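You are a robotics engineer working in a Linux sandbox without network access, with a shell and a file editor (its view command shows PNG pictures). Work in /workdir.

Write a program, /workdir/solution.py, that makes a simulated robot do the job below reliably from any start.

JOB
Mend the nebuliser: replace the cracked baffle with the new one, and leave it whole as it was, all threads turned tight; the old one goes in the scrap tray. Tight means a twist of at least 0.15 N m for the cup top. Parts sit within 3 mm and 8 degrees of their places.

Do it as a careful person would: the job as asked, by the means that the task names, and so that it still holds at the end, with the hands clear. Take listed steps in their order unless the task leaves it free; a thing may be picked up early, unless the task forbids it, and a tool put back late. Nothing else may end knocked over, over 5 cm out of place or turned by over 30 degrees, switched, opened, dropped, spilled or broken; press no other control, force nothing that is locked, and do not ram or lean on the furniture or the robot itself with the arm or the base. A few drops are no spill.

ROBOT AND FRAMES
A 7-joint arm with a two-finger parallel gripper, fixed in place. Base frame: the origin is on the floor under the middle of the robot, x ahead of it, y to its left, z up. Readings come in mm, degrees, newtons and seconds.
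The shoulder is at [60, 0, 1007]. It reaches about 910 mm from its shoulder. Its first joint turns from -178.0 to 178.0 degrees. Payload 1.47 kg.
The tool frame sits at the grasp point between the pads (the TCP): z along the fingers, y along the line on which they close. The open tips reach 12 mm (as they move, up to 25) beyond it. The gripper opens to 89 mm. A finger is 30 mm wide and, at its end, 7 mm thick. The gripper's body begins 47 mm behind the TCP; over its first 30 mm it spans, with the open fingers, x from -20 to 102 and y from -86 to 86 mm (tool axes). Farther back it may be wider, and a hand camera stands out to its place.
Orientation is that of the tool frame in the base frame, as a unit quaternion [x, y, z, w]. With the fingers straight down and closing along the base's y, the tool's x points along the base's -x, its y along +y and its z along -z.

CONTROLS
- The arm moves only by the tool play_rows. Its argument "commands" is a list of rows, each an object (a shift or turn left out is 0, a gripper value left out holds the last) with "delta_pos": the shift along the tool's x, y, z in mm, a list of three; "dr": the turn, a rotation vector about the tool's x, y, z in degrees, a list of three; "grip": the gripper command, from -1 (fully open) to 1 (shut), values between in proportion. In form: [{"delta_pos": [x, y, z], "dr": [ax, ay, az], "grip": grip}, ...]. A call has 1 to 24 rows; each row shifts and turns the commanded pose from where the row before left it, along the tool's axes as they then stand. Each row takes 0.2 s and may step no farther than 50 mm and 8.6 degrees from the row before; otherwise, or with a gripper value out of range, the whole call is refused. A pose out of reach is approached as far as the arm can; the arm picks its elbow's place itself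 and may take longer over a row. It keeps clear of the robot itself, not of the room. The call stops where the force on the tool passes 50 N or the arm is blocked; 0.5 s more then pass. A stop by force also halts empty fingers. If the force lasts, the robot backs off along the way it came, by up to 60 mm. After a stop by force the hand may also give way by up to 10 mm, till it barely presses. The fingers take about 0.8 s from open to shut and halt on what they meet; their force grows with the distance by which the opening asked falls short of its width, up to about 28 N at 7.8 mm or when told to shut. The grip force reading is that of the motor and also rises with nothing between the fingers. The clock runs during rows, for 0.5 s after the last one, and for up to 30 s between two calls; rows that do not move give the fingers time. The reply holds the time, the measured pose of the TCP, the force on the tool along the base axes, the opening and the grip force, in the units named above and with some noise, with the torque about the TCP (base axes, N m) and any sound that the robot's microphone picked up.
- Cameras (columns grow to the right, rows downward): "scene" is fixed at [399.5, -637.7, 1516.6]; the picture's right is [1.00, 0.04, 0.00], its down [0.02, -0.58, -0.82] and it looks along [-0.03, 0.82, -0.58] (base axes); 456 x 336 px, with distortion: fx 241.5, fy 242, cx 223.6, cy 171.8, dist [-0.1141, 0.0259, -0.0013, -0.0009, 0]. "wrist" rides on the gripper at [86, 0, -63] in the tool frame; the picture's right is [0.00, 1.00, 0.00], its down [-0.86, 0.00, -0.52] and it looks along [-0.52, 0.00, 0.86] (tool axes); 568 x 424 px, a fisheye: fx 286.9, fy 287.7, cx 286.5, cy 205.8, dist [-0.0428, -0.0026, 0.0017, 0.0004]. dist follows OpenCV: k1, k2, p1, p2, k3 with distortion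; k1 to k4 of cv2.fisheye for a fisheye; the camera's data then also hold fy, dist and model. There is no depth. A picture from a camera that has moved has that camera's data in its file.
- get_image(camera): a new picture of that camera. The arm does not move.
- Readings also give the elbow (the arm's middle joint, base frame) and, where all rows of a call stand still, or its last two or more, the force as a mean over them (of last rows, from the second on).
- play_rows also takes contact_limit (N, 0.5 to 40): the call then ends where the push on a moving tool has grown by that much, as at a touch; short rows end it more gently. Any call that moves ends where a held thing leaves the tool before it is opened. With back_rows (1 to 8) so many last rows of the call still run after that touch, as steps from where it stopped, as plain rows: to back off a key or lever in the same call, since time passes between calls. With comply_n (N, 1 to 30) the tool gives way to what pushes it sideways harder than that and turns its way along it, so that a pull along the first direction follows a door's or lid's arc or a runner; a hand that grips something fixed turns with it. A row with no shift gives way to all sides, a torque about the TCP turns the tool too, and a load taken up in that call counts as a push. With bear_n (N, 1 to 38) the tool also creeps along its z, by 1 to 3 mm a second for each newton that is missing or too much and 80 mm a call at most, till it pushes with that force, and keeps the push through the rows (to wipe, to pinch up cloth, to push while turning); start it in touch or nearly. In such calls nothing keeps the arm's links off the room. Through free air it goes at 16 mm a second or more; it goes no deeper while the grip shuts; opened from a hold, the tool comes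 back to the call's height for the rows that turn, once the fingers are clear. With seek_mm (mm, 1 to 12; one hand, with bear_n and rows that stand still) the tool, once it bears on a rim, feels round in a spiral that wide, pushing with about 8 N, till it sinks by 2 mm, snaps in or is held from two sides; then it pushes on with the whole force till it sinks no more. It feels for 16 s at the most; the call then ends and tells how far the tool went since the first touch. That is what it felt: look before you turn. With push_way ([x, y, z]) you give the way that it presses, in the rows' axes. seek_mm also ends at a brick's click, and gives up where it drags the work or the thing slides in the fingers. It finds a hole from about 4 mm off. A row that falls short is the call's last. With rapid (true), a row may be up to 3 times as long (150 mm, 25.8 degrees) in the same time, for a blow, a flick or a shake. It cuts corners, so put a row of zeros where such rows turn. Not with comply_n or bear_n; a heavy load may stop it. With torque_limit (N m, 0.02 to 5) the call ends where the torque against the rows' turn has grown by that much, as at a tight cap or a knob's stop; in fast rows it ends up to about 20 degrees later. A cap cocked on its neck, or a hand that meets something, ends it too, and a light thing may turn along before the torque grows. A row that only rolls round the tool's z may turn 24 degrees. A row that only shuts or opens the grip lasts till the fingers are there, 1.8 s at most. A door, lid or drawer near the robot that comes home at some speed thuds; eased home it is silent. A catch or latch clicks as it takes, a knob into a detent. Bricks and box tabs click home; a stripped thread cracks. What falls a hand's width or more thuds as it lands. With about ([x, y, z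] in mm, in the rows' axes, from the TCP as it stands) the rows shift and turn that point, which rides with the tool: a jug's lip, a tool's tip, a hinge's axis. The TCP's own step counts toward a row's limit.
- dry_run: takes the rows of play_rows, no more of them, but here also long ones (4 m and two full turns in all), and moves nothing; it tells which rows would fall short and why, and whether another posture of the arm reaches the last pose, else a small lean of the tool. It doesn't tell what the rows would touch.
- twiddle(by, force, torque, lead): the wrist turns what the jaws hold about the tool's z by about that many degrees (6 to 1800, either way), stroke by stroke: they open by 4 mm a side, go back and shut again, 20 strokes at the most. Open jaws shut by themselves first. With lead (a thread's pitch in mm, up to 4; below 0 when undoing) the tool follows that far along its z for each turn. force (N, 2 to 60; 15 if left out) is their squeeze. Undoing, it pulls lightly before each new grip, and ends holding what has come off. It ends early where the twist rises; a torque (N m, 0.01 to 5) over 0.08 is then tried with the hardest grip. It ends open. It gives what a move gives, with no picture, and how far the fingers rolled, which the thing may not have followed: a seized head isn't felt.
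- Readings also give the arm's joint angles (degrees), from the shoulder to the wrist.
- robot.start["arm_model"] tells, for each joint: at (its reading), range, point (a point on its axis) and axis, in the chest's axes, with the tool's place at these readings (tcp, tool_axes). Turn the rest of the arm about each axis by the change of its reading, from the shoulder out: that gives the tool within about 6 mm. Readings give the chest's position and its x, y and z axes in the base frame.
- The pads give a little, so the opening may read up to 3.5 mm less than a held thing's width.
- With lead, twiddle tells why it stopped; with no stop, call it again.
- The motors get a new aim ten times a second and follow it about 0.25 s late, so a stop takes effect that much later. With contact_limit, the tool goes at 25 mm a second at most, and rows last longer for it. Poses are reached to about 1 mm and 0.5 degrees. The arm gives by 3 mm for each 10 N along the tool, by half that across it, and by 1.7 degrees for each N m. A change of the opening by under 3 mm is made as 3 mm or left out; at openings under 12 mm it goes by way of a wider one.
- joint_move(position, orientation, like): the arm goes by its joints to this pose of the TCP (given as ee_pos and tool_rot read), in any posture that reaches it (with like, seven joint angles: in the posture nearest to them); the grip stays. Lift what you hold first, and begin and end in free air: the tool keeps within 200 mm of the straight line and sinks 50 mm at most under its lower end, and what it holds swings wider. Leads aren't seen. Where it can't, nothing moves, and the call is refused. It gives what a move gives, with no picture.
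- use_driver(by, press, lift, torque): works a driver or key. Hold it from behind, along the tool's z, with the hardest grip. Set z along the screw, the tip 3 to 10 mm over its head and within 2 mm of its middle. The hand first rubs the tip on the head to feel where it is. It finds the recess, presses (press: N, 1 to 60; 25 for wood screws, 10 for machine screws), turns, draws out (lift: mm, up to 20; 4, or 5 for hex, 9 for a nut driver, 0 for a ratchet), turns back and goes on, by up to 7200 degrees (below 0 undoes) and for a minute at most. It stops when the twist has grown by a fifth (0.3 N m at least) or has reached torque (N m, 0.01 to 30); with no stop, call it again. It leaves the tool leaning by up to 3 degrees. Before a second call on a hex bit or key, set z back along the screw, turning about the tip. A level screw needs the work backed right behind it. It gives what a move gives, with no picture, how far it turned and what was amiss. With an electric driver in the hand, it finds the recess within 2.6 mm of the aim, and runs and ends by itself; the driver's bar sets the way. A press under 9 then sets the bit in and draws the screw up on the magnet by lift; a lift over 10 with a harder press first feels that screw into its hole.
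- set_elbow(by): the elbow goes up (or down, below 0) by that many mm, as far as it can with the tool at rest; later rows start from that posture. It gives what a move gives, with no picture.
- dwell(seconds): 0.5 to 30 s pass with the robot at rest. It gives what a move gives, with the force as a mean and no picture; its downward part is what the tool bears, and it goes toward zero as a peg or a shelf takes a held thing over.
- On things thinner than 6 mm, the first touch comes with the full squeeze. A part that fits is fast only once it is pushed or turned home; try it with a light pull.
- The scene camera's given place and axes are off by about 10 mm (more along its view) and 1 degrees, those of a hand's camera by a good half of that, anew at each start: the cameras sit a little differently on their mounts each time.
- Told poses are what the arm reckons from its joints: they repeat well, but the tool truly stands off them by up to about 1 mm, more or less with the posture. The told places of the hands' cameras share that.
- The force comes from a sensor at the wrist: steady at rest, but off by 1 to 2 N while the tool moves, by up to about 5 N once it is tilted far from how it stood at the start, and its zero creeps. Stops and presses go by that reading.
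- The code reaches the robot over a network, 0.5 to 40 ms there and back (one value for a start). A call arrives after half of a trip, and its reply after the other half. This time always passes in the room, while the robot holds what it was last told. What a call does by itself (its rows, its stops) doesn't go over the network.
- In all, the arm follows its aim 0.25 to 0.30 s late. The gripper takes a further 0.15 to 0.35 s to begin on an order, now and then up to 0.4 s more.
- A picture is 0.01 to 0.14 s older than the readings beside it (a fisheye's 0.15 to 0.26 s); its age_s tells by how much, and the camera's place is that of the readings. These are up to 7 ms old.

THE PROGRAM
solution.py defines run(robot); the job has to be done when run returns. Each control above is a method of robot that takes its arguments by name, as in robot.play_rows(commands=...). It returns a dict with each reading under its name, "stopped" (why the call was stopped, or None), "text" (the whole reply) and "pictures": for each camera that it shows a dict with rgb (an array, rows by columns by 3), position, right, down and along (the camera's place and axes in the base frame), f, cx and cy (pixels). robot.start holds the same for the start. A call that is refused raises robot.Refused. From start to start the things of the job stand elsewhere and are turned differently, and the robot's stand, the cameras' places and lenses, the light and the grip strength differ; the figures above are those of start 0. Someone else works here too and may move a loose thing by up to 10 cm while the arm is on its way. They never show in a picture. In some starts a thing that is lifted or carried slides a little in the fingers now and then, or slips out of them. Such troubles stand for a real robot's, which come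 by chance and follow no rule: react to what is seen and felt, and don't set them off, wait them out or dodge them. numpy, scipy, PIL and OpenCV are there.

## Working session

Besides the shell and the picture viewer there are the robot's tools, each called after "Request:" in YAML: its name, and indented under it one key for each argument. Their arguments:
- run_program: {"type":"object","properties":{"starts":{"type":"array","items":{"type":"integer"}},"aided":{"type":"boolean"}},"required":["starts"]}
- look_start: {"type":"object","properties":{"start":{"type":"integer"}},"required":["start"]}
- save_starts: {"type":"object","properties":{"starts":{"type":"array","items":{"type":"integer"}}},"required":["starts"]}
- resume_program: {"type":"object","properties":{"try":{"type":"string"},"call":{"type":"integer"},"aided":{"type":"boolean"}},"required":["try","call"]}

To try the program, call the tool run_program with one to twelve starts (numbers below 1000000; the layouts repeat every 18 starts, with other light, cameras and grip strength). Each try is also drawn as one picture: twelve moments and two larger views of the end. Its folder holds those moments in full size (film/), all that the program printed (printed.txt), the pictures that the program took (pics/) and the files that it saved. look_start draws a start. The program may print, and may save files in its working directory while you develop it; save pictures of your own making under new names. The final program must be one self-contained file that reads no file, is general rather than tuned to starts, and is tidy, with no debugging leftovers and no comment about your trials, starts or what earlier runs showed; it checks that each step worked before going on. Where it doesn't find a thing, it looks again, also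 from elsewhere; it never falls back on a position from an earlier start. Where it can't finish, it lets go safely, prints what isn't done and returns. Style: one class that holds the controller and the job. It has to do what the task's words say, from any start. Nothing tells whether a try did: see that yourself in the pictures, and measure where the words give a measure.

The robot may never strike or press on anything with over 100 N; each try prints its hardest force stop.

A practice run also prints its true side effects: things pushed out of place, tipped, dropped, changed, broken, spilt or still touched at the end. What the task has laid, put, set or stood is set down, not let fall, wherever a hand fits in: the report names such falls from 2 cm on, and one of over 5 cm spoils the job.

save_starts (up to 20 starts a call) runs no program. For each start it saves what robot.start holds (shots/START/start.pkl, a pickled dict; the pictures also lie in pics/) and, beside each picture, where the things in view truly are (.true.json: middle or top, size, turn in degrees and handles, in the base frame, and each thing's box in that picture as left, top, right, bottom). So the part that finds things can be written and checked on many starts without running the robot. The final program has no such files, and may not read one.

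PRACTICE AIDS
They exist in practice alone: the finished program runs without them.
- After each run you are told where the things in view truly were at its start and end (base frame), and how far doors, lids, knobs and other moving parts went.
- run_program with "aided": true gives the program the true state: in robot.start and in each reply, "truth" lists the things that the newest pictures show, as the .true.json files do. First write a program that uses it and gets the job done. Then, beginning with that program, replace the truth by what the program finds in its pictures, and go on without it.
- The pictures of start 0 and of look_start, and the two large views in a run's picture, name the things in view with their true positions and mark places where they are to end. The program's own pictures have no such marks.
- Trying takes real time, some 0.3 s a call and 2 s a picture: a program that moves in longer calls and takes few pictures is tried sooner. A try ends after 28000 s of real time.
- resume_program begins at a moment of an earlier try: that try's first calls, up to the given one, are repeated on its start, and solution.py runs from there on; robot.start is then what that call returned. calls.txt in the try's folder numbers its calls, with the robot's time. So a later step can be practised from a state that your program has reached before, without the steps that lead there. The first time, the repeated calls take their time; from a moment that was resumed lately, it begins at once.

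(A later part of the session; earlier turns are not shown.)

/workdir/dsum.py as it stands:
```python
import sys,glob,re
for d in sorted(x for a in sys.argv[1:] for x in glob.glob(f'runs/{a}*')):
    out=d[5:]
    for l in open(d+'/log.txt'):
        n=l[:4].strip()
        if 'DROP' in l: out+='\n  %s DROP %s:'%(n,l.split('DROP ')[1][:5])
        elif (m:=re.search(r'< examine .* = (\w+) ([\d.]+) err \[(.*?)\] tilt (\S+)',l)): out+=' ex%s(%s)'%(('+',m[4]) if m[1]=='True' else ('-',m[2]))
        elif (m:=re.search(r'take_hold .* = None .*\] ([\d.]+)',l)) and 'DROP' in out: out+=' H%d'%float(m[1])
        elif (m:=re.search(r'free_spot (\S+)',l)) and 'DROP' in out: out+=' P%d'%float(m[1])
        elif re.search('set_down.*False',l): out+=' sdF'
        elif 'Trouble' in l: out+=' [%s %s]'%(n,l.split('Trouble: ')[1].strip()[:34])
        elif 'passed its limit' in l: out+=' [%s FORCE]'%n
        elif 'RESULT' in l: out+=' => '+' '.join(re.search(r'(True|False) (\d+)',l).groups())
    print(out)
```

Request:
run_program:
  starts: [82,83,84,85,86,87,88,89,90,91,92,93]
  aided: true

```text
start 82: the program ran to its end; ended at 694 s after 395 calls; force stops 0; side effects: none; picture: runs/030_start82/film.png
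truly, at the start (base frame, mm): loan nebuliser middle [600.0, -74.0, 797.0], turned -103.0 degrees; new baffle middle [544.0, 207.0, 764.0], turned -170.0 degrees; cup top middle [592.0, -108.0, 868.0], turned -103.0 degrees; mouthpiece middle [581.0, -106.0, 898.0], turned -103.0 degrees; scrap tray inside top [599.0, -286.0, 744.0], turned -98.0 degrees
truly, at the end (base frame, mm): loan nebuliser middle [599.0, -74.0, 797.0], turned -103.0 degrees; cup top middle [591.0, -108.0, 868.0], turned 105.0 degrees; mouthpiece middle [579.0, -106.0, 898.0], turned -101.0 degrees; cracked baffle middle [594.0, -283.0, 764.0], turned -118.0 degrees; scrap tray inside top [599.0, -286.0, 744.0], turned -98.0 degrees; scrap tray middle [599.0, -286.0, 755.0], turned -98.0 degrees; nebuliser leaflet middle [841.0, -63.0, 873.0], turned -87.0 degrees; white spares tray middle [566.0, 194.0, 744.0], turned -106.0 degrees
Trouble: the new baffle left the fingers.
Trouble: the mouthpiece left the fingers.
The nebuliser is mended.

start 83: the program ran to its end; ended at 707 s after 243 calls; force stops 0; side effects: none; picture: runs/030_start83/film.png
truly, at the start (base frame, mm): loan nebuliser middle [558.0, 8.0, 797.0], turned -107.0 degrees; new baffle middle [504.0, 255.0, 764.0], turned 93.0 degrees; cup top middle [548.0, -25.0, 868.0], turned -107.0 degrees; mouthpiece middle [536.0, -22.0, 898.0], turned -107.0 degrees; scrap tray inside top [569.0, -212.0, 744.0], turned -81.0 degrees; white spares tray middle [532.0, 220.0, 744.0], turned -93.0 degrees; scrap tray middle [569.0, -212.0, 755.0], turned -81.0 degrees; nebuliser leaflet middle [774.0, 10.0, 873.0], turned -93.0 degrees
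truly, at the end (base frame, mm): loan nebuliser middle [558.0, 8.0, 797.0], turned -107.0 degrees; new baffle middle [504.0, 255.0, 764.0], turned 93.0 degrees; cup top middle [548.0, -25.0, 868.0], turned -107.0 degrees; cracked baffle middle [548.0, -25.0, 852.0], turned -107.0 degrees; scrap tray inside top [569.0, -212.0, 744.0], turned -81.0 degrees; scrap tray middle [569.0, -212.0, 755.0], turned -81.0 degrees; white spares tray middle [532.0, 220.0, 744.0], turned -93.0 degrees; nebuliser leaflet middle [774.0, 10.0, 873.0], turned -93.0 degrees
Trouble: the mouthpiece left the fingers.
Trouble: the mouthpiece is not to be found.
Trouble: the mouthpiece is not to be found.
Trouble: the mouthpiece is not to be found.
Trouble: the mouthpiece is not to be found.
Not done: take off the mouthpiece; take off the cup top; take off the spray guard; scrap the cracked baffle; fit the new baffle; fit the spray guard; fit the cup top; fit the mouthpiece.

start 84: the program ran to its end; ended at 330 s after 186 calls; force stops 0; side effects: none; picture: runs/030_start84/film.png
truly, at the start (base frame, mm): loan nebuliser middle [481.0, 35.0, 797.0], turned -88.0 degrees; new baffle middle [512.0, 300.0, 764.0], turned -175.0 degrees; cup top middle [482.0, 0.0, 868.0], turned -88.0 degrees; mouthpiece middle [469.0, 0.0, 898.0], turned -88.0 degrees; scrap tray inside top [515.0, -214.0, 744.0], turned -119.0 degrees; scrap tray middle [515.0, -214.0, 755.0], turned -119.0 degrees; green t-shirt middle [447.0, -463.0, 792.0], its own corners (two of the hem, then the upper outer ends) [[557.0, -438.0, 795.0], [554.0, -514.0, 789.0], [475.0, -530.0, 791.0], [478.0, -401.0, 792.0]], the middle of its top edge [559.0, -461.0, 791.0], 28% lying open; folded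 green t-shirt middle [466.0, -460.0, 771.0], turned -89.0 degrees
truly, at the end (base frame, mm): loan nebuliser middle [480.0, 35.0, 797.0], turned -89.0 degrees; new baffle middle [514.0, 154.0, 749.0], turned 88.0 degrees; spray guard middle [487.0, 174.0, 758.0], turned -8.0 degrees; cup top middle [395.0, 193.0, 763.0], turned 12.0 degrees; mouthpiece middle [395.0, -133.0, 759.0], turned -51.0 degrees; cracked baffle middle [514.0, -212.0, 764.0], turned -47.0 degrees; scrap tray inside top [515.0, -214.0, 744.0], turned -119.0 degrees; scrap tray middle [515.0, -214.0, 755.0], turned -119.0 degrees; white spares tray middle [492.0, 287.0, 744.0], turned -98.0 degrees
Trouble: the cracked baffle left the fingers.
Trouble: the new baffle left the fingers.
Trouble: something is in the way of the hand at the new baffle.
Trouble: the hand does not get at the new baffle.
Trouble: the hand does not get at the new baffle.
Trouble: the hand does not get at the new baffle.
Not done: fit the new baffle; fit the spray guard; fit the cup top; fit the mouthpiece.

start 85: the program ran to its end; ended at 1077 s after 463 calls; force stops 0; side effects: nb mouth on the floor; picture: runs/030_start85/film.png
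truly, at the start (base frame, mm): loan nebuliser middle [492.0, 59.0, 797.0], turned -73.0 degrees; new baffle middle [563.0, 311.0, 764.0], turned -20.0 degrees; cup top middle [503.0, 25.0, 868.0], turned -73.0 degrees; mouthpiece middle [491.0, 22.0, 898.0], turned -73.0 degrees; scrap tray inside top [562.0, -172.0, 744.0], turned -65.0 degrees; scrap tray middle [562.0, -172.0, 755.0], turned -65.0 degrees; nebuliser leaflet middle [762.0, 58.0, 873.0], turned -90.0 degrees
truly, at the end (base frame, mm): loan nebuliser middle [492.0, 58.0, 797.0], turned -73.0 degrees; new baffle middle [502.0, 24.0, 852.0], turned -34.0 degrees; cup top middle [502.0, 25.0, 868.0], turned 117.0 degrees; mouthpiece middle [37.0, 889.0, 12.0], turned 140.0 degrees; cracked baffle middle [559.0, -171.0, 764.0], turned -111.0 degrees; scrap tray inside top [562.0, -172.0, 744.0], turned -65.0 degrees; scrap tray middle [562.0, -172.0, 755.0], turned -65.0 degrees; nebuliser leaflet middle [762.0, 58.0, 873.0], turned -90.0 degrees
Trouble: the mouthpiece left the fingers.
Trouble: the mouthpiece left the fingers.
Trouble: the mouthpiece is not to be found.
Trouble: the mouthpiece is not to be found.
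Trouble: the mouthpiece is not to be found.
Trouble: the mouthpiece is not to be found.
Not done: fit the mouthpiece.

start 86: the program ran to its end; ended at 204 s after 119 calls; force stops 0; side effects: none; picture: runs/030_start86/film.png
truly, at the start (base frame, mm): loan nebuliser middle [535.0, -23.0, 797.0], turned -99.0 degrees; new baffle middle [504.0, 166.0, 764.0], turned -91.0 degrees; cup top middle [529.0, -58.0, 868.0], turned -99.0 degrees; mouthpiece middle [517.0, -56.0, 898.0], turned -99.0 degrees; scrap tray inside top [539.0, -252.0, 744.0], turned -113.0 degrees; scrap tray middle [539.0, -252.0, 755.0], turned -113.0 degrees
truly, at the end (base frame, mm): loan nebuliser middle [535.0, -23.0, 797.0], turned -100.0 degrees; new baffle middle [504.0, 166.0, 764.0], turned -91.0 degrees; cup top middle [529.0, -58.0, 868.0], turned -100.0 degrees; mouthpiece middle [351.0, -209.0, 752.0], turned 64.0 degrees; cracked baffle middle [529.0, -58.0, 852.0], turned -100.0 degrees; scrap tray inside top [539.0, -252.0, 744.0], turned -113.0 degrees; white spares tray middle [504.0, 166.0, 744.0], turned -91.0 degrees; scrap tray middle [539.0, -252.0, 755.0], turned -113.0 degrees; nebuliser leaflet middle [778.0, -37.0, 873.0], turned -95.0 degrees
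Trouble: the mouthpiece left the fingers.
Trouble: something is in the way of the hand at the mouthpiece.
Trouble: something is in the way of the hand at the mouthpiece.
Trouble: something is in the way of the hand at the mouthpiece.
Trouble: the mouthpiece does not stay where it is.
Not done: take off the mouthpiece; take off the cup top; take off the spray guard; scrap the cracked baffle; fit the new baffle; fit the spray guard; fit the cup top; fit the mouthpiece.

start 87: the program ran to its end; ended at 182 s after 80 calls; force stops 0; side effects: none; picture: runs/030_start87/film.png
truly, at the start (base frame, mm): loan nebuliser middle [539.0, -50.0, 797.0], turned -104.0 degrees; new baffle middle [538.0, 202.0, 764.0], turned -17.0 degrees; cup top middle [531.0, -84.0, 868.0], turned -104.0 degrees; mouthpiece middle [519.0, -81.0, 898.0], turned -104.0 degrees; scrap tray inside top [562.0, -300.0, 744.0], turned -99.0 degrees
truly, at the end (base frame, mm): loan nebuliser middle [539.0, -50.0, 797.0], turned -104.0 degrees; new baffle middle [538.0, 202.0, 764.0], turned -17.0 degrees; cup top middle [531.0, -84.0, 868.0], turned -104.0 degrees; mouthpiece middle [469.0, -147.0, 754.0], turned -89.0 degrees; cracked baffle middle [531.0, -84.0, 852.0], turned -104.0 degrees; scrap tray inside top [562.0, -300.0, 744.0], turned -99.0 degrees; scrap tray middle [562.0, -300.0, 755.0], turned -99.0 degrees; white spares tray middle [568.0, 165.0, 744.0], turned -91.0 degrees; nebuliser leaflet middle [770.0, -141.0, 873.0], turned -90.0 degrees
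Trouble: the mouthpiece left the fingers.
Trouble: the mouthpiece left the fingers.
Trouble: the hand does not get at the mouthpiece.
Trouble: the hand does not get at the mouthpiece.
Trouble: the hand does not get at the mouthpiece.
Not done: take off the mouthpiece; take off the cup top; take off the spray guard; scrap the cracked baffle; fit the new baffle; fit the spray guard; fit the cup top; fit the mouthpiece.

start 88: the program ran to its end; ended at 291 s after 105 calls; force stops 7, the hardest at 59 N; side effects: nb unit is still touched; nb top is still touched; picture: runs/030_start88/film.png
truly, at the start (base frame, mm): loan nebuliser middle [614.0, -132.0, 797.0], turned -80.0 degrees; new baffle middle [684.0, 109.0, 764.0], turned 1.0 degrees; cup top middle [620.0, -166.0, 868.0], turned -80.0 degrees; mouthpiece middle [608.0, -168.0, 898.0], turned -80.0 degrees; scrap tray inside top [665.0, -356.0, 744.0], turned -81.0 degrees
truly, at the end (base frame, mm): loan nebuliser middle [584.0, -273.0, 805.0], turned -147.0 degrees; new baffle middle [684.0, 109.0, 764.0], turned 1.0 degrees; cup top middle [555.0, -292.0, 876.0], turned -146.0 degrees; mouthpiece middle [549.0, 139.0, 752.0], turned 76.0 degrees; scrap tray inside top [678.0, -386.0, 744.0], turned -69.0 degrees; scrap tray middle [678.0, -386.0, 755.0], turned -69.0 degrees; green t-shirt middle [597.0, -613.0, 792.0], its own corners (two of the hem, then the upper outer ends) [[707.0, -588.0, 795.0], [704.0, -664.0, 789.0], [625.0, -680.0, 791.0], [628.0, -551.0, 792.0]], the middle of its top edge [709.0, -611.0, 791.0], 28% lying open; folded green t-shirt middle [616.0, -610.0, 771.0], turned -89.0 degrees; folded green t-shirt middle [615.0, -619.0, 750.0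], turned -91.0 degrees; nebuliser leaflet middle [904.0, -233.0, 873.0], turned -90.0 degrees; white spares tray middle [681.0, 76.0, 744.0], turned -67.0 degrees
Trouble: the mouthpiece left the fingers.
Trouble: the arm was stopped on its way.
Trouble: the arm was stopped on its way.
Trouble: the arm was stopped on its way.
Trouble: the arm was stopped on its way.
Trouble: the arm was stopped on its way.
Trouble: the arm was stopped on its way.
Trouble: the arm was stopped on its way.
Not done: take off the cup top; take off the spray guard; scrap the cracked baffle; fit the new baffle; fit the spray guard; fit the cup top; fit the mouthpiece.

start 89: the program ran to its end; ended at 550 s after 340 calls; force stops 0; side effects: none; picture: runs/030_start89/film.png
truly, at the start (base frame, mm): loan nebuliser middle [660.0, 51.0, 797.0], turned -83.0 degrees; new baffle middle [595.0, 258.0, 764.0], turned -173.0 degrees; cup top middle [664.0, 17.0, 868.0], turned -83.0 degrees; mouthpiece middle [652.0, 15.0, 898.0], turned -83.0 degrees; scrap tray inside top [609.0, -222.0, 744.0], turned -80.0 degrees
truly, at the end (base frame, mm): loan nebuliser middle [660.0, 51.0, 797.0], turned -83.0 degrees; cup top middle [664.0, 16.0, 868.0], turned 116.0 degrees; mouthpiece middle [652.0, 15.0, 898.0], turned -82.0 degrees; cracked baffle middle [607.0, -220.0, 764.0], turned -111.0 degrees; scrap tray inside top [609.0, -222.0, 744.0], turned -80.0 degrees; nebuliser leaflet middle [868.0, 32.0, 873.0], turned -91.0 degrees; scrap tray middle [609.0, -222.0, 755.0], turned -80.0 degrees; white spares tray middle [613.0, 246.0, 744.0], turned -57.0 degrees
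Trouble: the spray guard left the fingers.
Trouble: the spray guard left the fingers.
The nebuliser is mended.

start 90: the program ran to its end; ended at 712 s after 399 calls; force stops 0; side effects: none; picture: runs/030_start90/film.png
truly, at the start (base frame, mm): loan nebuliser middle [608.0, -31.0, 797.0], turned -73.0 degrees; new baffle middle [686.0, 165.0, 764.0], turned -97.0 degrees; cup top middle [619.0, -65.0, 868.0], turned -73.0 degrees; mouthpiece middle [607.0, -68.0, 898.0], turned -73.0 degrees; scrap tray inside top [738.0, -240.0, 744.0], turned -107.0 degrees
truly, at the end (base frame, mm): loan nebuliser middle [609.0, -32.0, 797.0], turned -73.0 degrees; cup top middle [619.0, -65.0, 868.0], turned 147.0 degrees; mouthpiece middle [607.0, -69.0, 898.0], turned -71.0 degrees; cracked baffle middle [730.0, -237.0, 764.0], turned -108.0 degrees; scrap tray inside top [738.0, -240.0, 744.0], turned -107.0 degrees; white spares tray middle [686.0, 165.0, 744.0], turned -97.0 degrees; scrap tray middle [738.0, -240.0, 755.0], turned -107.0 degrees
Trouble: the cup top left the fingers.
Trouble: the cup top is not to be found.
Trouble: the mouthpiece left the fingers.
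The nebuliser is mended.

start 91: the program ran to its end; ended at 686 s after 384 calls; force stops 0; side effects: none; picture: runs/030_start91/film.png
truly, at the start (base frame, mm): loan nebuliser middle [608.0, 26.0, 797.0], turned -71.0 degrees; new baffle middle [638.0, 274.0, 764.0], turned 97.0 degrees; cup top middle [619.0, -7.0, 868.0], turned -71.0 degrees; mouthpiece middle [608.0, -11.0, 898.0], turned -71.0 degrees; scrap tray inside top [621.0, -222.0, 744.0], turned -73.0 degrees
truly, at the end (base frame, mm): loan nebuliser middle [608.0, 25.0, 797.0], turned -71.0 degrees; cup top middle [619.0, -8.0, 868.0], turned 63.0 degrees; mouthpiece middle [608.0, -12.0, 898.0], turned -70.0 degrees; cracked baffle middle [619.0, -221.0, 764.0], turned -112.0 degrees; scrap tray inside top [621.0, -222.0, 744.0], turned -73.0 degrees; scrap tray middle [621.0, -222.0, 755.0], turned -73.0 degrees; white spares tray middle [635.0, 231.0, 744.0], turned -91.0 degrees; nebuliser leaflet middle [854.0, 78.0, 873.0], turned -100.0 degrees
Trouble: the cup top left the fingers.
Trouble: the mouthpiece left the fingers.
The nebuliser is mended.

start 92: the program ran to its end; ended at 826 s after 466 calls; force stops 0; side effects: none; picture: runs/030_start92/film.png
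truly, at the start (base frame, mm): loan nebuliser middle [414.0, -106.0, 797.0], turned -93.0 degrees; new baffle middle [485.0, 113.0, 764.0], turned -84.0 degrees; cup top middle [413.0, -141.0, 868.0], turned -93.0 degrees; mouthpiece middle [400.0, -140.0, 898.0], turned -93.0 degrees; scrap tray inside top [552.0, -326.0, 744.0], turned -77.0 degrees; scrap tray middle [552.0, -326.0, 755.0], turned -77.0 degrees
truly, at the end (base frame, mm): loan nebuliser middle [414.0, -106.0, 797.0], turned -93.0 degrees; cup top middle [412.0, -141.0, 868.0], turned 55.0 degrees; mouthpiece middle [399.0, -141.0, 898.0], turned -91.0 degrees; cracked baffle middle [552.0, -326.0, 764.0], turned -120.0 degrees; scrap tray inside top [552.0, -326.0, 744.0], turned -77.0 degrees; white spares tray middle [485.0, 113.0, 744.0], turned -84.0 degrees
Trouble: the spray guard left the fingers.
Trouble: the cracked baffle left the fingers.
Trouble: the new baffle left the fingers.
Trouble: the mouthpiece left the fingers.
The nebuliser is mended.

start 93: the program ran to its end; ended at 263 s after 146 calls; force stops 0; side effects: nb worn was dropped, not set down; picture: runs/030_start93/film.png
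truly, at the start (base frame, mm): loan nebuliser middle [695.0, 22.0, 797.0], turned -103.0 degrees; new baffle middle [694.0, 281.0, 764.0], turned -98.0 degrees; cup top middle [688.0, -12.0, 868.0], turned -103.0 degrees; mouthpiece middle [676.0, -9.0, 898.0], turned -103.0 degrees; scrap tray inside top [717.0, -186.0, 744.0], turned -88.0 degrees
truly, at the end (base frame, mm): loan nebuliser middle [695.0, 22.0, 797.0], turned -103.0 degrees; new baffle middle [694.0, 281.0, 764.0], turned -98.0 degrees; spray guard middle [575.0, -242.0, 758.0], turned -3.0 degrees; cup top middle [594.0, 174.0, 763.0], turned -21.0 degrees; mouthpiece middle [574.0, -134.0, 759.0], turned -97.0 degrees; cracked baffle middle [659.0, -99.0, 750.0], turned -42.0 degrees; scrap tray inside top [717.0, -186.0, 744.0], turned -88.0 degrees; scrap tray middle [717.0, -186.0, 755.0], turned -88.0 degrees; white spares tray middle [694.0, 281.0, 744.0], turned -98.0 degrees
Trouble: the spray guard left the fingers.
Trouble: the cracked baffle left the fingers.
Trouble: the hand does not get at the cracked baffle.
Trouble: the hand does not get at the cracked baffle.
Trouble: the hand does not get at the cracked baffle.
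Trouble: the hand does not get at the cracked baffle.
Not done: scrap the cracked baffle; fit the new baffle; fit the spray guard; fit the cup top; fit the mouthpiece.
```

```bash
cd /workdir && sed -n '14,200p' runs/030_start88/log.txt | cut -c1-230; python dsum.py 030
```

```text
  25    45  > take_off mouthpiece 
  25    45   > pick mouthpiece [ -2  24 -18  90   8  68 -31]
  25    45    < grip_station mouthpiece = [[ 619.1 -166.5  907.2],9.7,0] 
  28    48    < spot mouthpiece = 1.0 at [ 620.  -166.1  878.2] m=0.98 err [ 0.4 -0.1 -0. ] tilt 0/0 yaw -0 last 0.98
  28    48    < grip_station mouthpiece = [[ 620.  -166.1  907.2],9.6,0] 
  30    49    < spot mouthpiece = 0.2 at [ 619.9 -166.   878.2] m=0.97 err [ 0.2  0.  -0. ] tilt 0/0 yaw -1 last 0.97
  35    56    < take_hold mouthpiece = None [-0.6  0.  29.3] 26.9
  38    62    # [ 620.2 -166.1  916.8] 26.9 ['heard: pop']
  41    68   > park 
  41    68    < free_spot 0.4 = [[ 522.  -294.   739.2],27.5] 
  42    68    MOVED mouthpiece [608.0, -169.0, 912.0] [480.0, -292.0, 757.0] -68.0 173
  42    73    DROP mouthpiece [ 548.3 -263.5   78.9] gap to case 37
  44    76  PRINT Trouble: the mouthpiece left the fingers. [26.9] [[620.0, -167.1, 907.7], [-0.2, -0.1, 0.0], [0.01, -0.02, 0.0]]
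  46    80  > take_off mouthpiece 
  46    80   > pick mouthpiece [-12  18 -19 100   7  62 -56]
  46    80    > seek mouthpiece 
  50    85     < guesses mouthpiece [view,view] [ 548.3 -263.6  739.2] . = [[ 468.  -294.   757.2],[639.  -36.  837.2],[ 603.  -105.   837.2]] 
  54    94      < guesses mouthpiece [view,view] [ 468.  -294.   757.2] . = [[ 462.  -291.   757.2]] 
  54    94     < examine mouthpiece [ 468.  -294.   757.2] = True 0.94 err [-0.2  0.4 -0.9] tilt 173/173 yaw -180
  54    94    < grip_station mouthpiece = [[ 481.6 -300.4  767. ],-67.9,-33] 
  59   108    < take_hold mouthpiece = None [-11.8  11.8  -1.1] 53.9
  59   108   > park 
  59   108    < free_spot 56.8 = [[558.  138.  739.2],15.5] 
  61   115    MOVED mouthpiece [498.0, -143.0, 862.0] [523.0, 24.0, 784.0] -5.0 154
  62   120    MOVED mouthpiece [523.0, 24.0, 784.0] [550.0, 138.0, 768.0] 153.0 89
  62   124    > set_down 0 9 [ 20  40  -4 149  -1 -66   3]
  63   124     < follow_grip view = None [-11.8  11.8  -1.1] m=0.94 err [4.  0.8 0.1] tilt 89/90 yaw 43
  67   130    < set_down 0 9 = True 
  67   130  > take_off cup top 
  67   130   > pick cup top [ 20  35  -4 158  -1 -70   3]
  67   130    > seek cup top 
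  72   139     < guesses cup top [view,view] [ 619.1 -166.5  739.2] . = [[ 621.  -168.   857.2],[ 639.  -174.   807.2]] 
  76   144      < guesses cup top [view,view] [ 621.  -168.   857.2] . = [[ 618.  -168.   857.2],[ 621.  -168.   797.2]] 
  76   144     < examine cup top [ 621.  -168.   857.2] = True 0.86 err [ -0.5  -0.3 -13. ] tilt 0/180
  76   144    < grip_station cup top = [[ 623.6 -158.   870.2],63.4,-33] 
  83   159    < take_hold cup top = None [-11.9  -0.   -1.9] 44.8
  83   159   > park 
  83   159    < free_spot 57.1 = [[ 522.  -312.   739.2],-34.0] 
  84   159    MOVED loan nebuliser [614.0, -132.0, 797.0] [577.0, -241.0, 797.0] -136.0 0
  84   159    MOVED scrap tray [665.0, -356.0, 755.0] [666.0, -368.0, 755.0] -76.0 0
  85   178    MOVED loan nebuliser [577.0, -241.0, 797.0] [575.0, -264.0, 798.0] -145.0 1
  85   178    MOVED scrap tray [666.0, -368.0, 755.0] [672.0, -377.0, 755.0] -73.0 0
  85   180    # [ 544.6 -283.5  844.8] 44.4 ['stopped in row 6: the force on the tool passed its limit at 56 N (the readings are from after the stop); the commanded pose is now the measured one']
  86   181  PRINT Trouble: the arm was stopped on its way. [44.8] [[623.3, -157.7, 871.0], [-0.2, 0.4, 0.0], [-0.08, -0.02, 0.03]]
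  87   181  MOVED loan nebuliser [576.0, -263.0, 797.0] [576.0, -263.0, 806.0] -145.0 1
  87   183  > take_off cup top 
  87   183   > park 
  87   183    < free_spot 57.1 = [[ 522.  -312.   739.2],-34.0] 
  88   183    MOVED loan nebuliser [576.0, -263.0, 806.0] [578.0, -264.0, 797.0] -145.0 0
  88   198    # [ 548.3 -283.6  843.7] 44.4 ['stopped in row 7: the force on the tool passed its limit at 52 N (the readings are from after the stop); the commanded pose is now the measured one']
  89   199  PRINT Trouble: the arm was stopped on its way. [44.8] [[623.3, -157.7, 871.0], [-0.2, 0.4, 0.0], [-0.08, -0.02, 0.03]]
  90   199  MOVED loan nebuliser [579.0, -264.0, 797.0] [578.0, -264.0, 805.0] -145.0 0
  90   200  > take_off cup top 
  90   200   > park 
  90   200    < free_spot 57.1 = [[ 522.  -312.   739.2],-34.0] 
  91   200    MOVED loan nebuliser [578.0, -264.0, 805.0] [579.0, -266.0, 797.0] -145.0 0
  91   217    # [ 549.3 -285.2  843.6] 44.4 ['stopped in row 7: the force on the tool passed its limit at 53 N (the readings are from after the stop); the commanded pose is now the measured one']
  92   218  PRINT Trouble: the arm was stopped on its way. [44.8] [[623.3, -157.7, 871.0], [-0.2, 0.4, 0.0], [-0.08, -0.02, 0.03]]
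  93   218  MOVED loan nebuliser [580.0, -267.0, 797.0] [579.0, -266.0, 804.0] -145.0 0
  93   219  > take_off cup top 
  93   219   > park 
  93   219    < free_spot 57.1 = [[ 522.  -312.   739.2],-34.0] 
  94   219    MOVED loan nebuliser [579.0, -266.0, 804.0] [580.0, -267.0, 797.0] -145.0 0
  94   235    # [ 549.6 -286.7  843.6] 44.4 ['stopped in row 6: the force on the tool passed its limit at 53 N (the readings are from after the stop); the commanded pose is now the measured one']
  95   236  PRINT Trouble: the arm was stopped on its way. [44.8] [[623.3, -157.7, 871.0], [-0.2, 0.4, 0.0], [-0.08, -0.02, 0.03]]
  96   236  MOVED loan nebuliser [581.0, -268.0, 797.0] [580.0, -266.0, 804.0] -145.0 0
  96   237  > take_off cup top 
  96   237   > park 
  96   237    < free_spot 57.1 = [[ 522.  -312.   739.2],-34.0] 
  97   237    MOVED loan nebuliser [580.0, -266.0, 804.0] [581.0, -271.0, 797.0] -147.0 0
  97   237    MOVED scrap tray [676.0, -381.0, 755.0] [677.0, -384.0, 755.0] -70.0 0
  97   253    # [ 550.3 -289.7  843.9] 44.4 ['stopped in row 8: the force on the tool passed its limit at 57 N (the readings are from after the stop); the commanded pose is now the measured one']
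  98   254  PRINT Trouble: the arm was stopped on its way. [44.8] [[623.3, -157.7, 871.0], [-0.2, 0.4, 0.0], [-0.08, -0.02, 0.03]]
  99   254  MOVED loan nebuliser [583.0, -271.0, 797.0] [582.0, -270.0, 805.0] -147.0 0
  99   255  > withdraw 
  99   255   > park 
  99   255    < free_spot 57.1 = [[ 522.  -312.   739.2],-34.0] 
 100   255    MOVED loan nebuliser [582.0, -270.0, 805.0] [583.0, -271.0, 797.0] -147.0 0
 100   271    # [ 552.6 -289.7  843.6] 44.4 ['stopped in row 5: the force on the tool passed its limit at 59 N (the readings are from after the stop); the commanded pose is now the measured one']
 101   272  PRINT Trouble: the arm was stopped on its way. [44.8] [[623.3, -157.7, 871.0], [-0.2, 0.4, 0.0], [-0.08, -0.02, 0.03]]
 102   272  MOVED loan nebuliser [584.0, -271.0, 797.0] [584.0, -271.0, 805.0] -147.0 0
 102   273  > withdraw 
 102   273   > park 
 102   273    < free_spot 57.1 = [[ 522.  -312.   739.2],-34.0] 
 103   273    MOVED loan nebuliser [584.0, -271.0, 805.0] [585.0, -273.0, 797.0] -147.0 0
 103   289    # [ 554.1 -291.1  843.7] 44.4 ['stopped in row 6: the force on the tool passed its limit at 59 N (the readings are from after the stop); the commanded pose is now the measured one']
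 104   290  PRINT Trouble: the arm was stopped on its way. [44.8] [[623.3, -157.7, 871.0], [-0.2, 0.4, 0.0], [-0.08, -0.02, 0.03]]
 105   290  MOVED loan nebuliser [585.0, -273.0, 797.0] [584.0, -273.0, 805.0] -147.0 0
 105   291  PRINT Not done: take off the cup top; take off the spray guard; scrap the cracked baffle; fit the new baffle; fit the spray guard; fit the cup top; fit the mouthpiece. [44.8] [[623.3, -157.7, 871.0], [-0.2, 0.4, 0.0], 
 105   291  END [('loan nebuliser', [584.0, -273.0, 805.0], -147.0, 0), ('cup top', [555.0, -292.0, 876.0], -146.0, 0), ('mouthpiece', [549.0, 139.0, 752.0], 76.0, 92)]
030_start82
  133 DROP new b: [135 the new baffle left the fingers. [] ex+(96/97) H14 P16 ex+(96/97) H14 P63 H14 H22 H44 H44 H44 H26
  309 DROP mouth: [311 the mouthpiece left the fingers. [] ex+(92/91) H50 P22 ex+(92/91) H50 P57 H26
030_start83
  39 DROP mouth: [41 the mouthpiece left the fingers. [] ex-(0.28) ex-(0.41) ex-(0.15) ex-(0.36) ex-(0.44) ex-(0.37) ex-(0.17) ex-(0.34) ex-(0.42) [90 the mouthpiece is not to be found.] ex-(0.32) ex-(0.35) ex-(0.24) ex-(0.41) ex-(0.51) ex-(0.41) ex-(0.29) ex-(0.37) ex-(0.33) [140 the mouthpiece is not to be found.] ex-(0.36) ex-(0.36) ex-(0.22) ex-(0.55) ex-(0.47) ex-(0.29) ex-(0.48) ex-(0.27) ex-(0.36) [190 the mouthpiece is not to be found.] ex-(0.42) ex-(0.33) ex-(0.27) ex-(0.40) ex-(0.43) ex-(0.25) ex-(0.31) ex-(0.39) ex-(0.29) [240 the mouthpiece is not to be found.]
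030_start84
  114 DROP crack: [116 the cracked baffle left the finger] ex+(96/97) H14 P64 H14 H14
  167 DROP new b: [169 the new baffle left the fingers. [] ex+(96/97) [182 something is in the way of the han] [185 the hand does not get at the new b] [185 the hand does not get at the new b] [185 the hand does not get at the new b]
030_start85
  43 DROP mouth: [45 the mouthpiece left the fingers. [] ex+(0/0) H26 P0 H44 H43 H44 P0 H22 P0 H14 H14 H21 H44 H44 H43 H26
  261 DROP mouth: [263 the mouthpiece left the fingers. [] ex-(0.29) ex-(0.28) ex-(0.26) ex-(0.36) ex-(0.40) ex-(0.36) ex-(0.42) ex-(0.42) ex-(0.27) [312 the mouthpiece is not to be found.] ex-(0.34) ex-(0.29) ex-(0.25) ex-(0.37) ex-(0.28) ex-(0.36) ex-(0.27) ex-(0.38) ex-(0.43) [362 the mouthpiece is not to be found.] ex-(0.37) ex-(0.27) ex-(0.28) ex-(0.36) ex-(0.39) ex-(0.34) ex-(0.38) ex-(0.46) ex-(0.21) [412 the mouthpiece is not to be found.] ex-(0.38) ex-(0.25) ex-(0.26) ex-(0.31) ex-(0.39) ex-(0.43) ex-(0.26) ex-(0.32) ex-(0.35) [461 the mouthpiece is not to be found.]
030_start86
  42 DROP mouth: [44 the mouthpiece left the fingers. [] ex-(0.32) ex-(0.31) ex+(92/91) [65 something is in the way of the han] [79 something is in the way of the han] ex+(92/91) [92 something is in the way of the han] [117 the mouthpiece does not stay where]
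030_start87
  44 DROP mouth: [46 the mouthpiece left the fingers. [] ex+(50/51) H18 P0 [66 the mouthpiece left the fingers. [] ex+(58/130) [78 the hand does not get at the mouth] [79 the hand does not get at the mouth] [79 the hand does not get at the mouth]
030_start88
  42 DROP mouth: [44 the mouthpiece left the fingers. [] ex+(173/173) H53 P56 ex+(0/180) H44 P57 [85 FORCE] [86 the arm was stopped on its way. [4] P57 [88 FORCE] [89 the arm was stopped on its way. [4] P57 [91 FORCE] [92 the arm was stopped on its way. [4] P57 [94 FORCE] [95 the arm was stopped on its way. [4] P57 [97 FORCE] [98 the arm was stopped on its way. [4] P57 [100 FORCE] [101 the arm was stopped on its way. [4] P57 [103 FORCE] [104 the arm was stopped on its way. [4]
030_start89
  104 DROP spray: [106 the spray guard left the fingers. ] ex+(0/0) H22 P0 H14 H14 H21
  182 DROP spray: [184 the spray guard left the fingers. ] ex+(90/90) H21 P56 H21 H44 H44 H43 H26
030_start90
  79 DROP cup t: [81 the cup top left the fingers. [43.] ex-(0.42) [99 the cup top is not to be found. [4] ex+(90/88) H43 P-14 ex+(0/0) H22 P0 H14 H14 H22 H43 P57 H43 H44 H44 ex+(0/0) H26
  309 DROP mouth: [311 the mouthpiece left the fingers. [] ex+(92/91) H34 P0 ex+(92/91) H50 P58 H26
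030_start91
  176 DROP cup t: [178 the cup top left the fingers. [44.] ex+(93/90) H46 P0 ex+(90/90) H43 P57 H43 H44 H44 H26
  296 DROP mouth: [298 the mouthpiece left the fingers. [] ex+(92/91) H50 P9 ex+(92/91) H50 P58 H26
030_start92 [97 the spray guard left the fingers. ] ex+(90/90) ex+(0/12) [153 the cracked baffle left the finger] ex+(180/179) ex+(96/97)
  228 DROP new b: [230 the new baffle left the fingers. [] ex+(96/97) H14 P64 sdF P63 H14 H21 P57 H21 H44 H44 H44 ex+(0/0) H50 P0
  414 DROP mouth: [416 the mouthpiece left the fingers. [] ex+(0/0) H26
030_start93 [95 the spray guard left the fingers. ] ex+(90/90)
  132 DROP crack: [134 the cracked baffle left the finger] ex+(98/97) [143 the hand does not get at the crack] [144 the hand does not get at the crack] [145 the hand does not get at the crack] [145 the hand does not get at the crack]
```

View /workdir/runs/030_start88/film.png

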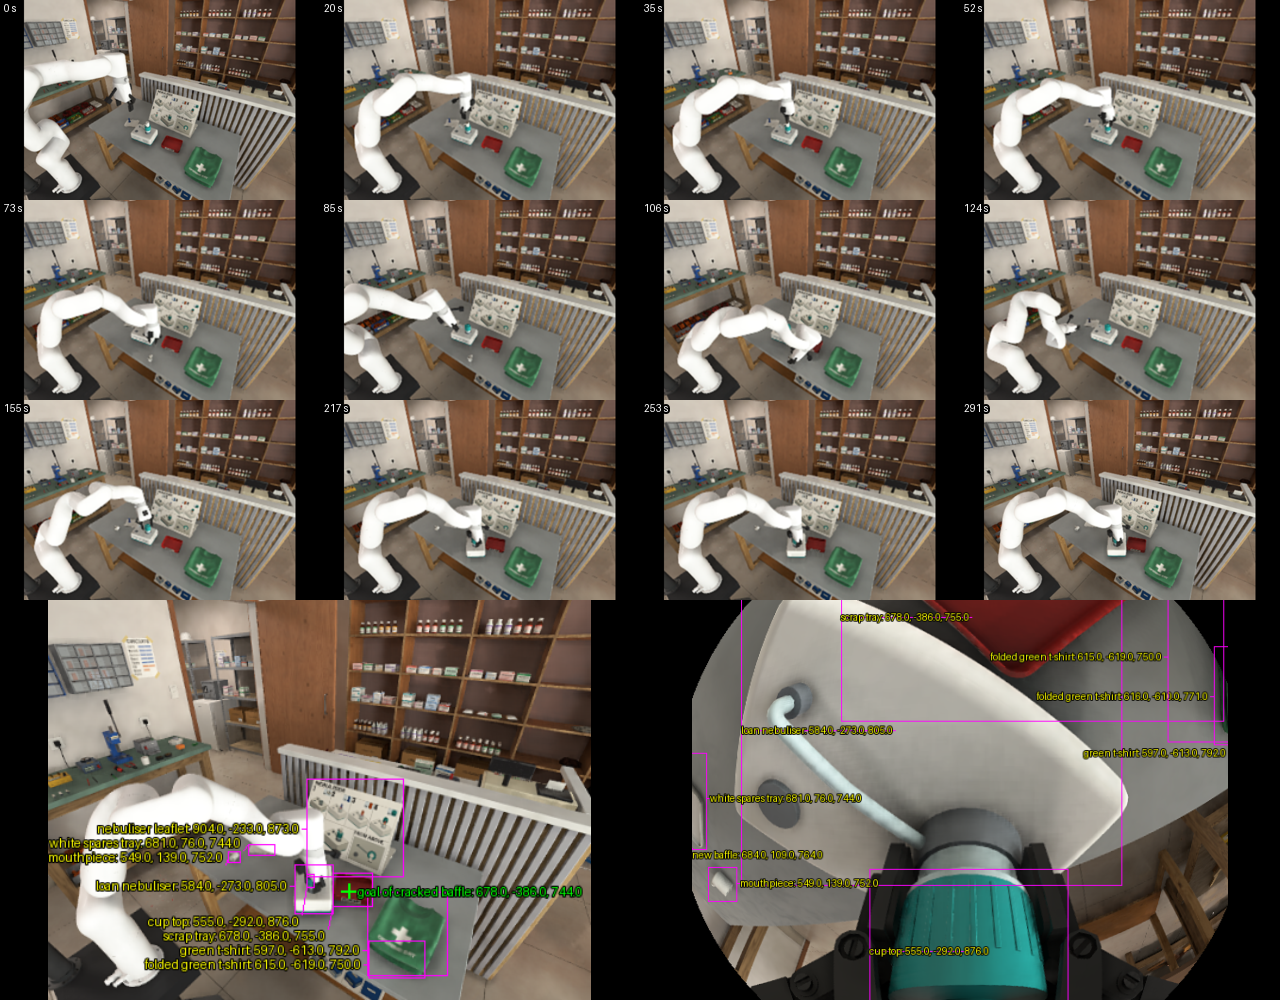

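```bash
cd /workdir && awk '$1>=85 && $1<=200' runs/030_start92/log.txt | cut -c1-250; echo; awk '$1>=85 && $1<=146' runs/030_start93/log.txt | cut -c1-250; grep PLAN runs/030_start9[23]/log.txt
```

```text
  85   155    < spot spray guard = 0.2 at [ 412.2 -141.2  834.8] m=0.95 err [ 0.2 -0.2  0.3] tilt 0/0 last 0.95
  85   155    < grip_station spray guard = [[ 412.2 -141.2  881.8],-2.8,0] 
  87   156    < spot spray guard = 0.2 at [ 412.  -141.3  834.8] m=1.00 err [-0.  -0.3  0.3] tilt 0/0 last 1.00
  92   163    < take_hold spray guard = None [-0.   0.  46.9] 22.6
  92   163    > slip_off_baffle 
  95   167   > park 
  95   167    < free_spot -0.2 = [[558.  -24.  739.8],-2.8] 
  97   172    MOVED spray guard [518.0, -56.0, 773.0] [538.0, -17.0, 751.0] -41.0 90
  97   174    # [555.3 -27.3 802. ] 0.0 ['stopped in row 4: the held thing left the tool; the commanded pose is now the measured one']
  97   174  PRINT Trouble: the spray guard left the fingers. [22.6] [[412.4, -141.8, 881.8], [-0.2, 0.2, 0.6], [-0.03, -0.03, 0.01]]
  99   178  > take_off spray guard 
  99   178   > pick spray guard [ 13  14 -17 120   6  46  -5]
  99   178    > seek spray guard 
 103   183     < guesses spray guard [view,view] [555.1 -27.  739.8] . = [[540.  -18.  747.8]] 
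 107   190      < guesses spray guard [view,view] [540.  -18.  747.8] . = [[537.  -18.  747.8]] 
 107   190     < examine spray guard [540.  -18.  747.8] = True 1.00 err [ 0.5 -1.1  0.2] tilt 90/90
 107   190    < grip_station spray guard = [[541.5 -14.7 768.2],48.5,0] 
 114   203    < take_hold spray guard = None [13.6 -0.  16.3] 21.1
 114   203   > park 
 114   203    < free_spot 0.1 = [[ 414.  -366.   739.8],44.0] 
 116   214    > set_down 0 9 [ -19   26  -27  119   19   39 -103]
 117   214     < follow_grip view = None [13.6 -0.  16.3] m=1.00 err [-0.1 -0.3 -0.8] tilt 88/90
 121   221    < set_down 0 9 = True 
 121   221  > scrap cracked baffle 
 121   221   > pick cracked baffle [ -18   22  -29  118   15   44 -100]
 121   221    > seek cracked baffle 
 125   227     < guesses cracked baffle [view,view] [ 412.4 -141.2  739.8] . = [[ 411.  -141.   847.8],[477.  444.  747.8],[489.  408.  767.8]] 
 129   232      < guesses cracked baffle [view,view] [ 411.  -141.   847.8] . = [[ 411.  -141.   847.8]] 
 129   232     < examine cracked baffle [ 411.  -141.   847.8] = True 0.51 err [-2.7 -0.7 -0.2] tilt 0/12
 129   232    < grip_station cracked baffle = [[ 412.  -142.2  881.5],-2.8,0] 
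 135   245    < take_hold cracked baffle = None [-6.8  0.  49.7] 14.8
 136   247   > park 
 136   247    < free_spot 12.3 = [[558.  -24.  739.8],-2.8] 
 137   247    MOVED cracked baffle [412.0, -142.0, 892.0] [561.0, -24.0, 776.0] -94.0 12
 138   254    > set_down 0 9 [  5  14  -7 134   5  20  -3]
 139   254     < follow_grip view = None [ 0.6  0.1 50.3] m=1.00 err [ 0.5 -0.3 -0.9] tilt 12/12
 142   257     MOVED cracked baffle [561.0, -24.0, 762.0] [568.0, -26.0, 760.0] -94.0 0
 144   260     < spot cracked baffle = 7.4 at [569.1 -26.8 739.8] m=1.00 err [ 1.1 -0.8 -0.2] tilt 0/0 last 1.00
 144   260    < set_down 0 9 = True 
 144   260   > pick cracked baffle [  5   7  -8 136   2  26  -2]
 144   260    < grip_station cracked baffle = [[569.1 -26.8 789.8],-3.0,0] 
 146   262    < spot cracked baffle = 0.2 at [569.2 -26.9 739.8] m=1.00 err [ 1.2 -0.9 -0.2] tilt 0/0 last 1.00
 146   262    < grip_station cracked baffle = [[569.2 -26.9 789.8],-3.0,0] 
 148   263    < spot cracked baffle = 0.3 at [569.2 -26.8 739.8] m=1.00 err [ 1.2 -0.8 -0.2] tilt 0/0 last 1.00
 152   269    < take_hold cracked baffle = None [ 0.3 -0.  50.1] 14.8
 153   269   MOVED cracked baffle [568.0, -26.0, 760.0] [594.0, -183.0, 761.0] 7.0 174
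 153   273   # [ 559.  -241.8  838.7] 0.0 ['stopped in row 20: the held thing left the tool; the commanded pose is now the measured one']
 153   273  PRINT Trouble: the cracked baffle left the fingers. [14.8] [[570.0, -26.7, 789.8], [0.2, -0.2, 0.1], [0.05, 0.03, 0.01]]
 155   277  > scrap cracked baffle 
 155   277   > pick cracked baffle [-11  22 -17 103   8  57  -6]
 155   277    > seek cracked baffle 
 159   282     < guesses cracked baffle [view,view] [ 559.1 -241.5  739.8] . = [[ 600.  -183.   767.8]] 
 163   289      < guesses cracked baffle [view,view] [ 600.  -183.   767.8] . = [[ 597.  -183.   767.8]] 
 163   289     < examine cracked baffle [ 600.  -183.   767.8] = True 0.93 err [ 1.  -0.3  2. ] tilt 180/179
 163   289    < grip_station cracked baffle = [[ 598.6 -174.2  774.3],81.2,-33] 
 167   302    < take_hold cracked baffle = None [-12.1   0.   -1.6] 22.6
 167   302   > park 
 167   302    < free_spot 56.8 = [[504.  246.  739.8],29.0] 
 168   302    MOVED cracked baffle [597.0, -183.0, 760.0] [553.0, -4.0, 774.0] -17.0 166
 169   308    MOVED cracked baffle [553.0, -4.0, 774.0] [502.0, 214.0, 775.0] -45.0 149
 170   313    MOVED cracked baffle [502.0, 214.0, 775.0] [508.0, 248.0, 773.0] -60.0 90
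 170   316    > set_down 0 9 [ 36  38  -7 150  -1 -65   5]
 171   316     < follow_grip view = None [-12.1   0.   -1.6] m=0.93 err [-1.5 -0.9 -0.5] tilt 90/90
 175   322    < set_down 0 9 = True 
 175   322   > pick cracked baffle [ 36  34  -7 159  -1 -70   4]
 175   322    > seek cracked baffle 
 179   329     < guesses cracked baffle [view,view] [489.4 237.5 739.8] . = [[504.  243.  747.8]] 
 183   335      < guesses cracked baffle [view,view] [504.  243.  747.8] . = [[501.  243.  747.8]] 
 183   335     < examine cracked baffle [504.  243.  747.8] = True 1.00 err [ 0.9 -0.3  0.5] tilt 96/97
 183   335    < grip_station cracked baffle = [[514.4 247.7 771.1],20.7,-33] 
 190   349    < take_hold cracked baffle = None [-15.5  -0.   33.6] 14.8
 190   349   > park 
 190   349    < free_spot 63.9 = [[ 450.  -420.   739.8],-47.1] 
 192   355    MOVED cracked baffle [483.0, 58.0, 777.0] [466.0, -114.0, 865.0] -111.0 80
 194   366    MOVED cracked baffle [448.0, -284.0, 805.0] [450.0, -419.0, 782.0] -154.0 4
 194   371    > set_down 0 9 [-68  48  23 139   3 -69 -19]
 195   371     < follow_grip view = None [-17.8  -0.   32.1] m=0.92 err [-0.4 -0.9 -2.5] tilt 4/6
 200   378     < spot cracked baffle = 1.8 at [ 448.8 -418.6  739.8] m=1.00 err [-0.2 -0.6 -0.2] tilt 0/0 last 1.00
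 200   378    < set_down 0 9 = True 
 200   378   > pick cracked baffle [-69  46  22 148   2 -76 -17]
 200   378    < grip_station cracked baffle = [[ 448.8 -418.6  789.8],-67.1,0] 

  86   158    < spot spray guard = 1.6 at [687.2 -11.4 835.3] m=0.95 err [0.2 0.6 0.8] tilt 0/0 last 0.95
  86   158    < grip_station spray guard = [[687.2 -11.4 882.3],-13.1,0] 
  88   159    < spot spray guard = 0.1 at [687.2 -11.4 835.3] m=0.97 err [0.2 0.6 0.8] tilt 0/0 last 0.97
  90   163    < take_hold spray guard = None [-0.2  0.  47.5] 22.7
  90   163    > slip_off_baffle 
  93   167   > park 
  93   167    < free_spot 0.2 = [[ 576.  -204.   740.3],-21.6] 
  95   173    MOVED spray guard [594.0, -171.0, 807.0] [583.0, -203.0, 761.0] -82.0 44
  95   176    # [ 576.1 -204.   806.1] 0.0 ['stopped in row 9: the held thing left the tool; the commanded pose is now the measured one']
  95   176  PRINT Trouble: the spray guard left the fingers. [22.7] [[687.3, -11.1, 882.8], [-0.1, 0.3, 0.1], [-0.05, -0.02, 0.0]]
  96   176  MOVED spray guard [583.0, -203.0, 761.0] [582.0, -208.0, 751.0] -22.0 90
  97   180  > take_off spray guard 
  97   180   > pick spray guard [-22  23   1 106  -1  50   1]
  97   180    > seek spray guard 
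 101   185     < guesses spray guard [view,view] [ 576.1 -204.2  740.3] . = [[ 582.  -207.   748.3]] 
 105   192      < guesses spray guard [view,view] [ 582.  -207.   748.3] . = [[ 582.  -207.   748.3]] 
 105   192     < examine spray guard [ 582.  -207.   748.3] = True 0.88 err [0.5 1.1 0.7] tilt 90/90
 105   192    < grip_station spray guard = [[ 577.4 -218.6  771.2],-113.2,-33] 
 112   208    < take_hold spray guard = None [-15.3  -0.   33.3] 21.6
 112   208   > park 
 112   208    < free_spot 57.1 = [[ 576.  -240.   740.3],-24.9] 
 113   208    MOVED spray guard [582.0, -208.0, 751.0] [575.0, -242.0, 773.0] -3.0 1
 113   214    > set_down 0 9 [-21  40  -4 141  -2 -58   3]
 114   214     < follow_grip view = None [-12.9   0.   31.8] m=0.68 err [0.2 2.1 3.5] tilt 1/0
 119   219     < spot spray guard = 1.1 at [ 576.6 -240.7  740.3] m=1.00 err [1.6 1.3 0.8] tilt 0/0 last 1.00
 119   219    < set_down 0 9 = True 
 119   219  > scrap cracked baffle 
 119   219   > pick cracked baffle [-21  34  -5 151  -1 -62   3]
 119   219    < grip_station cracked baffle = [[688.7 -11.3 882.3],-13.1,0] 
 123   227    < spot cracked baffle = 0.7 at [688.  -11.6 832.3] m=0.83 err [1.  0.4 0.3] tilt 0/0 last 0.83
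 123   227    < grip_station cracked baffle = [[688.  -11.6 882.3],-13.1,0] 
 125   228    < spot cracked baffle = 0.3 at [687.9 -12.  832.3] m=0.93 err [0.9 0.  0.3] tilt 0/0 last 0.93
 130   234    < take_hold cracked baffle = None [ 0.2  0.  50.2] 14.8
 132   236   MOVED cracked baffle [686.0, -13.0, 892.0] [659.0, -99.0, 750.0] -41.0 97
 132   238   # [694.2 -59.4 919.8] 20.7 ['heard: thud']
 132   238   DROP cracked baffle [694.3 -59.5 129.3] gap to case 0
 134   241  PRINT Trouble: the cracked baffle left the fingers. [14.8] [[688.4, -12.7, 881.9], [0.0, 0.5, 0.1], [-0.08, 0.0, 0.0]]
 135   242  > scrap cracked baffle 
 135   242   > pick cracked baffle [-11  35   9  70  -6  76  11]
 135   242    > seek cracked baffle 
 139   247     < guesses cracked baffle [view,view] [694.5 -59.6 740.3] . = [[ 654.  -102.   748.3]] 
 143   254      < guesses cracked baffle [view,view] [ 654.  -102.   748.3] . = [[ 654.  -102.   748.3]] 
 143   254     < examine cracked baffle [ 654.  -102.   748.3] = True 0.88 err [0.7 0.8 1.3] tilt 98/97
 143   254  PRINT Trouble: the hand does not get at the cracked baffle. [14.8] [[688.4, -12.7, 881.9], [0.0, 0.5, 0.1], [-0.08, 0.0, 0.0]]
 144   258  > scrap cracked baffle 
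 144   258   > pick cracked baffle [-22   1  17 136 -10  15  14]
 144   258  PRINT Trouble: the hand does not get at the cracked baffle. [14.8] [[688.4, -12.7, 881.9], [0.0, 0.5, 0.1], [-0.08, 0.0, 0.0]]
 145   260  > scrap cracked baffle 
 145   260   > pick cracked baffle [-20  -8  16 138  -2  22   8]
 145   260  PRINT Trouble: the hand does not get at the cracked baffle. [14.8] [[688.4, -12.7, 881.9], [0.0, 0.5, 0.1], [-0.08, 0.0, 0.0]]
 145   260  > scrap cracked baffle 
 145   260   > pick cracked baffle [-20  -8  16 138  -2  22   8]
 145   260  PRINT Trouble: the hand does not get at the cracked baffle. [14.8] [[688.4, -12.7, 881.9], [0.0, 0.5, 0.1], [-0.08, 0.0, 0.0]]
 145   260  > withdraw 
 146   263  PRINT Not done: scrap the cracked baffle; fit the new baffle; fit the spray guard; fit the cup top; fit the mouthpiece. [14.8] [[688.4, -12.7, 881.9], [0.0, 0.5, 0.1], [-0.08, 0.0, 0.0]]
 146   263  END [('loan nebuliser', [695.0, 22.0, 797.0], -103.0, 0), ('cup top', [594.0, 174.0, 763.0], -21.0, 0), ('mouthpiece', [574.0, -134.0, 759.0], -97.0, 0)]
runs/030_start92/log.txt:   0     0  PLAN {('on', 'new baffle'): 0.5422163262640595, ('on', 'mouthpiece'): 0.9552458553393955}
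runs/030_start93/log.txt:   0     0  PLAN {('off', 'cracked baffle'): 0.267196410698199, ('on', 'spray guard'): 0.20272813061970518}
```

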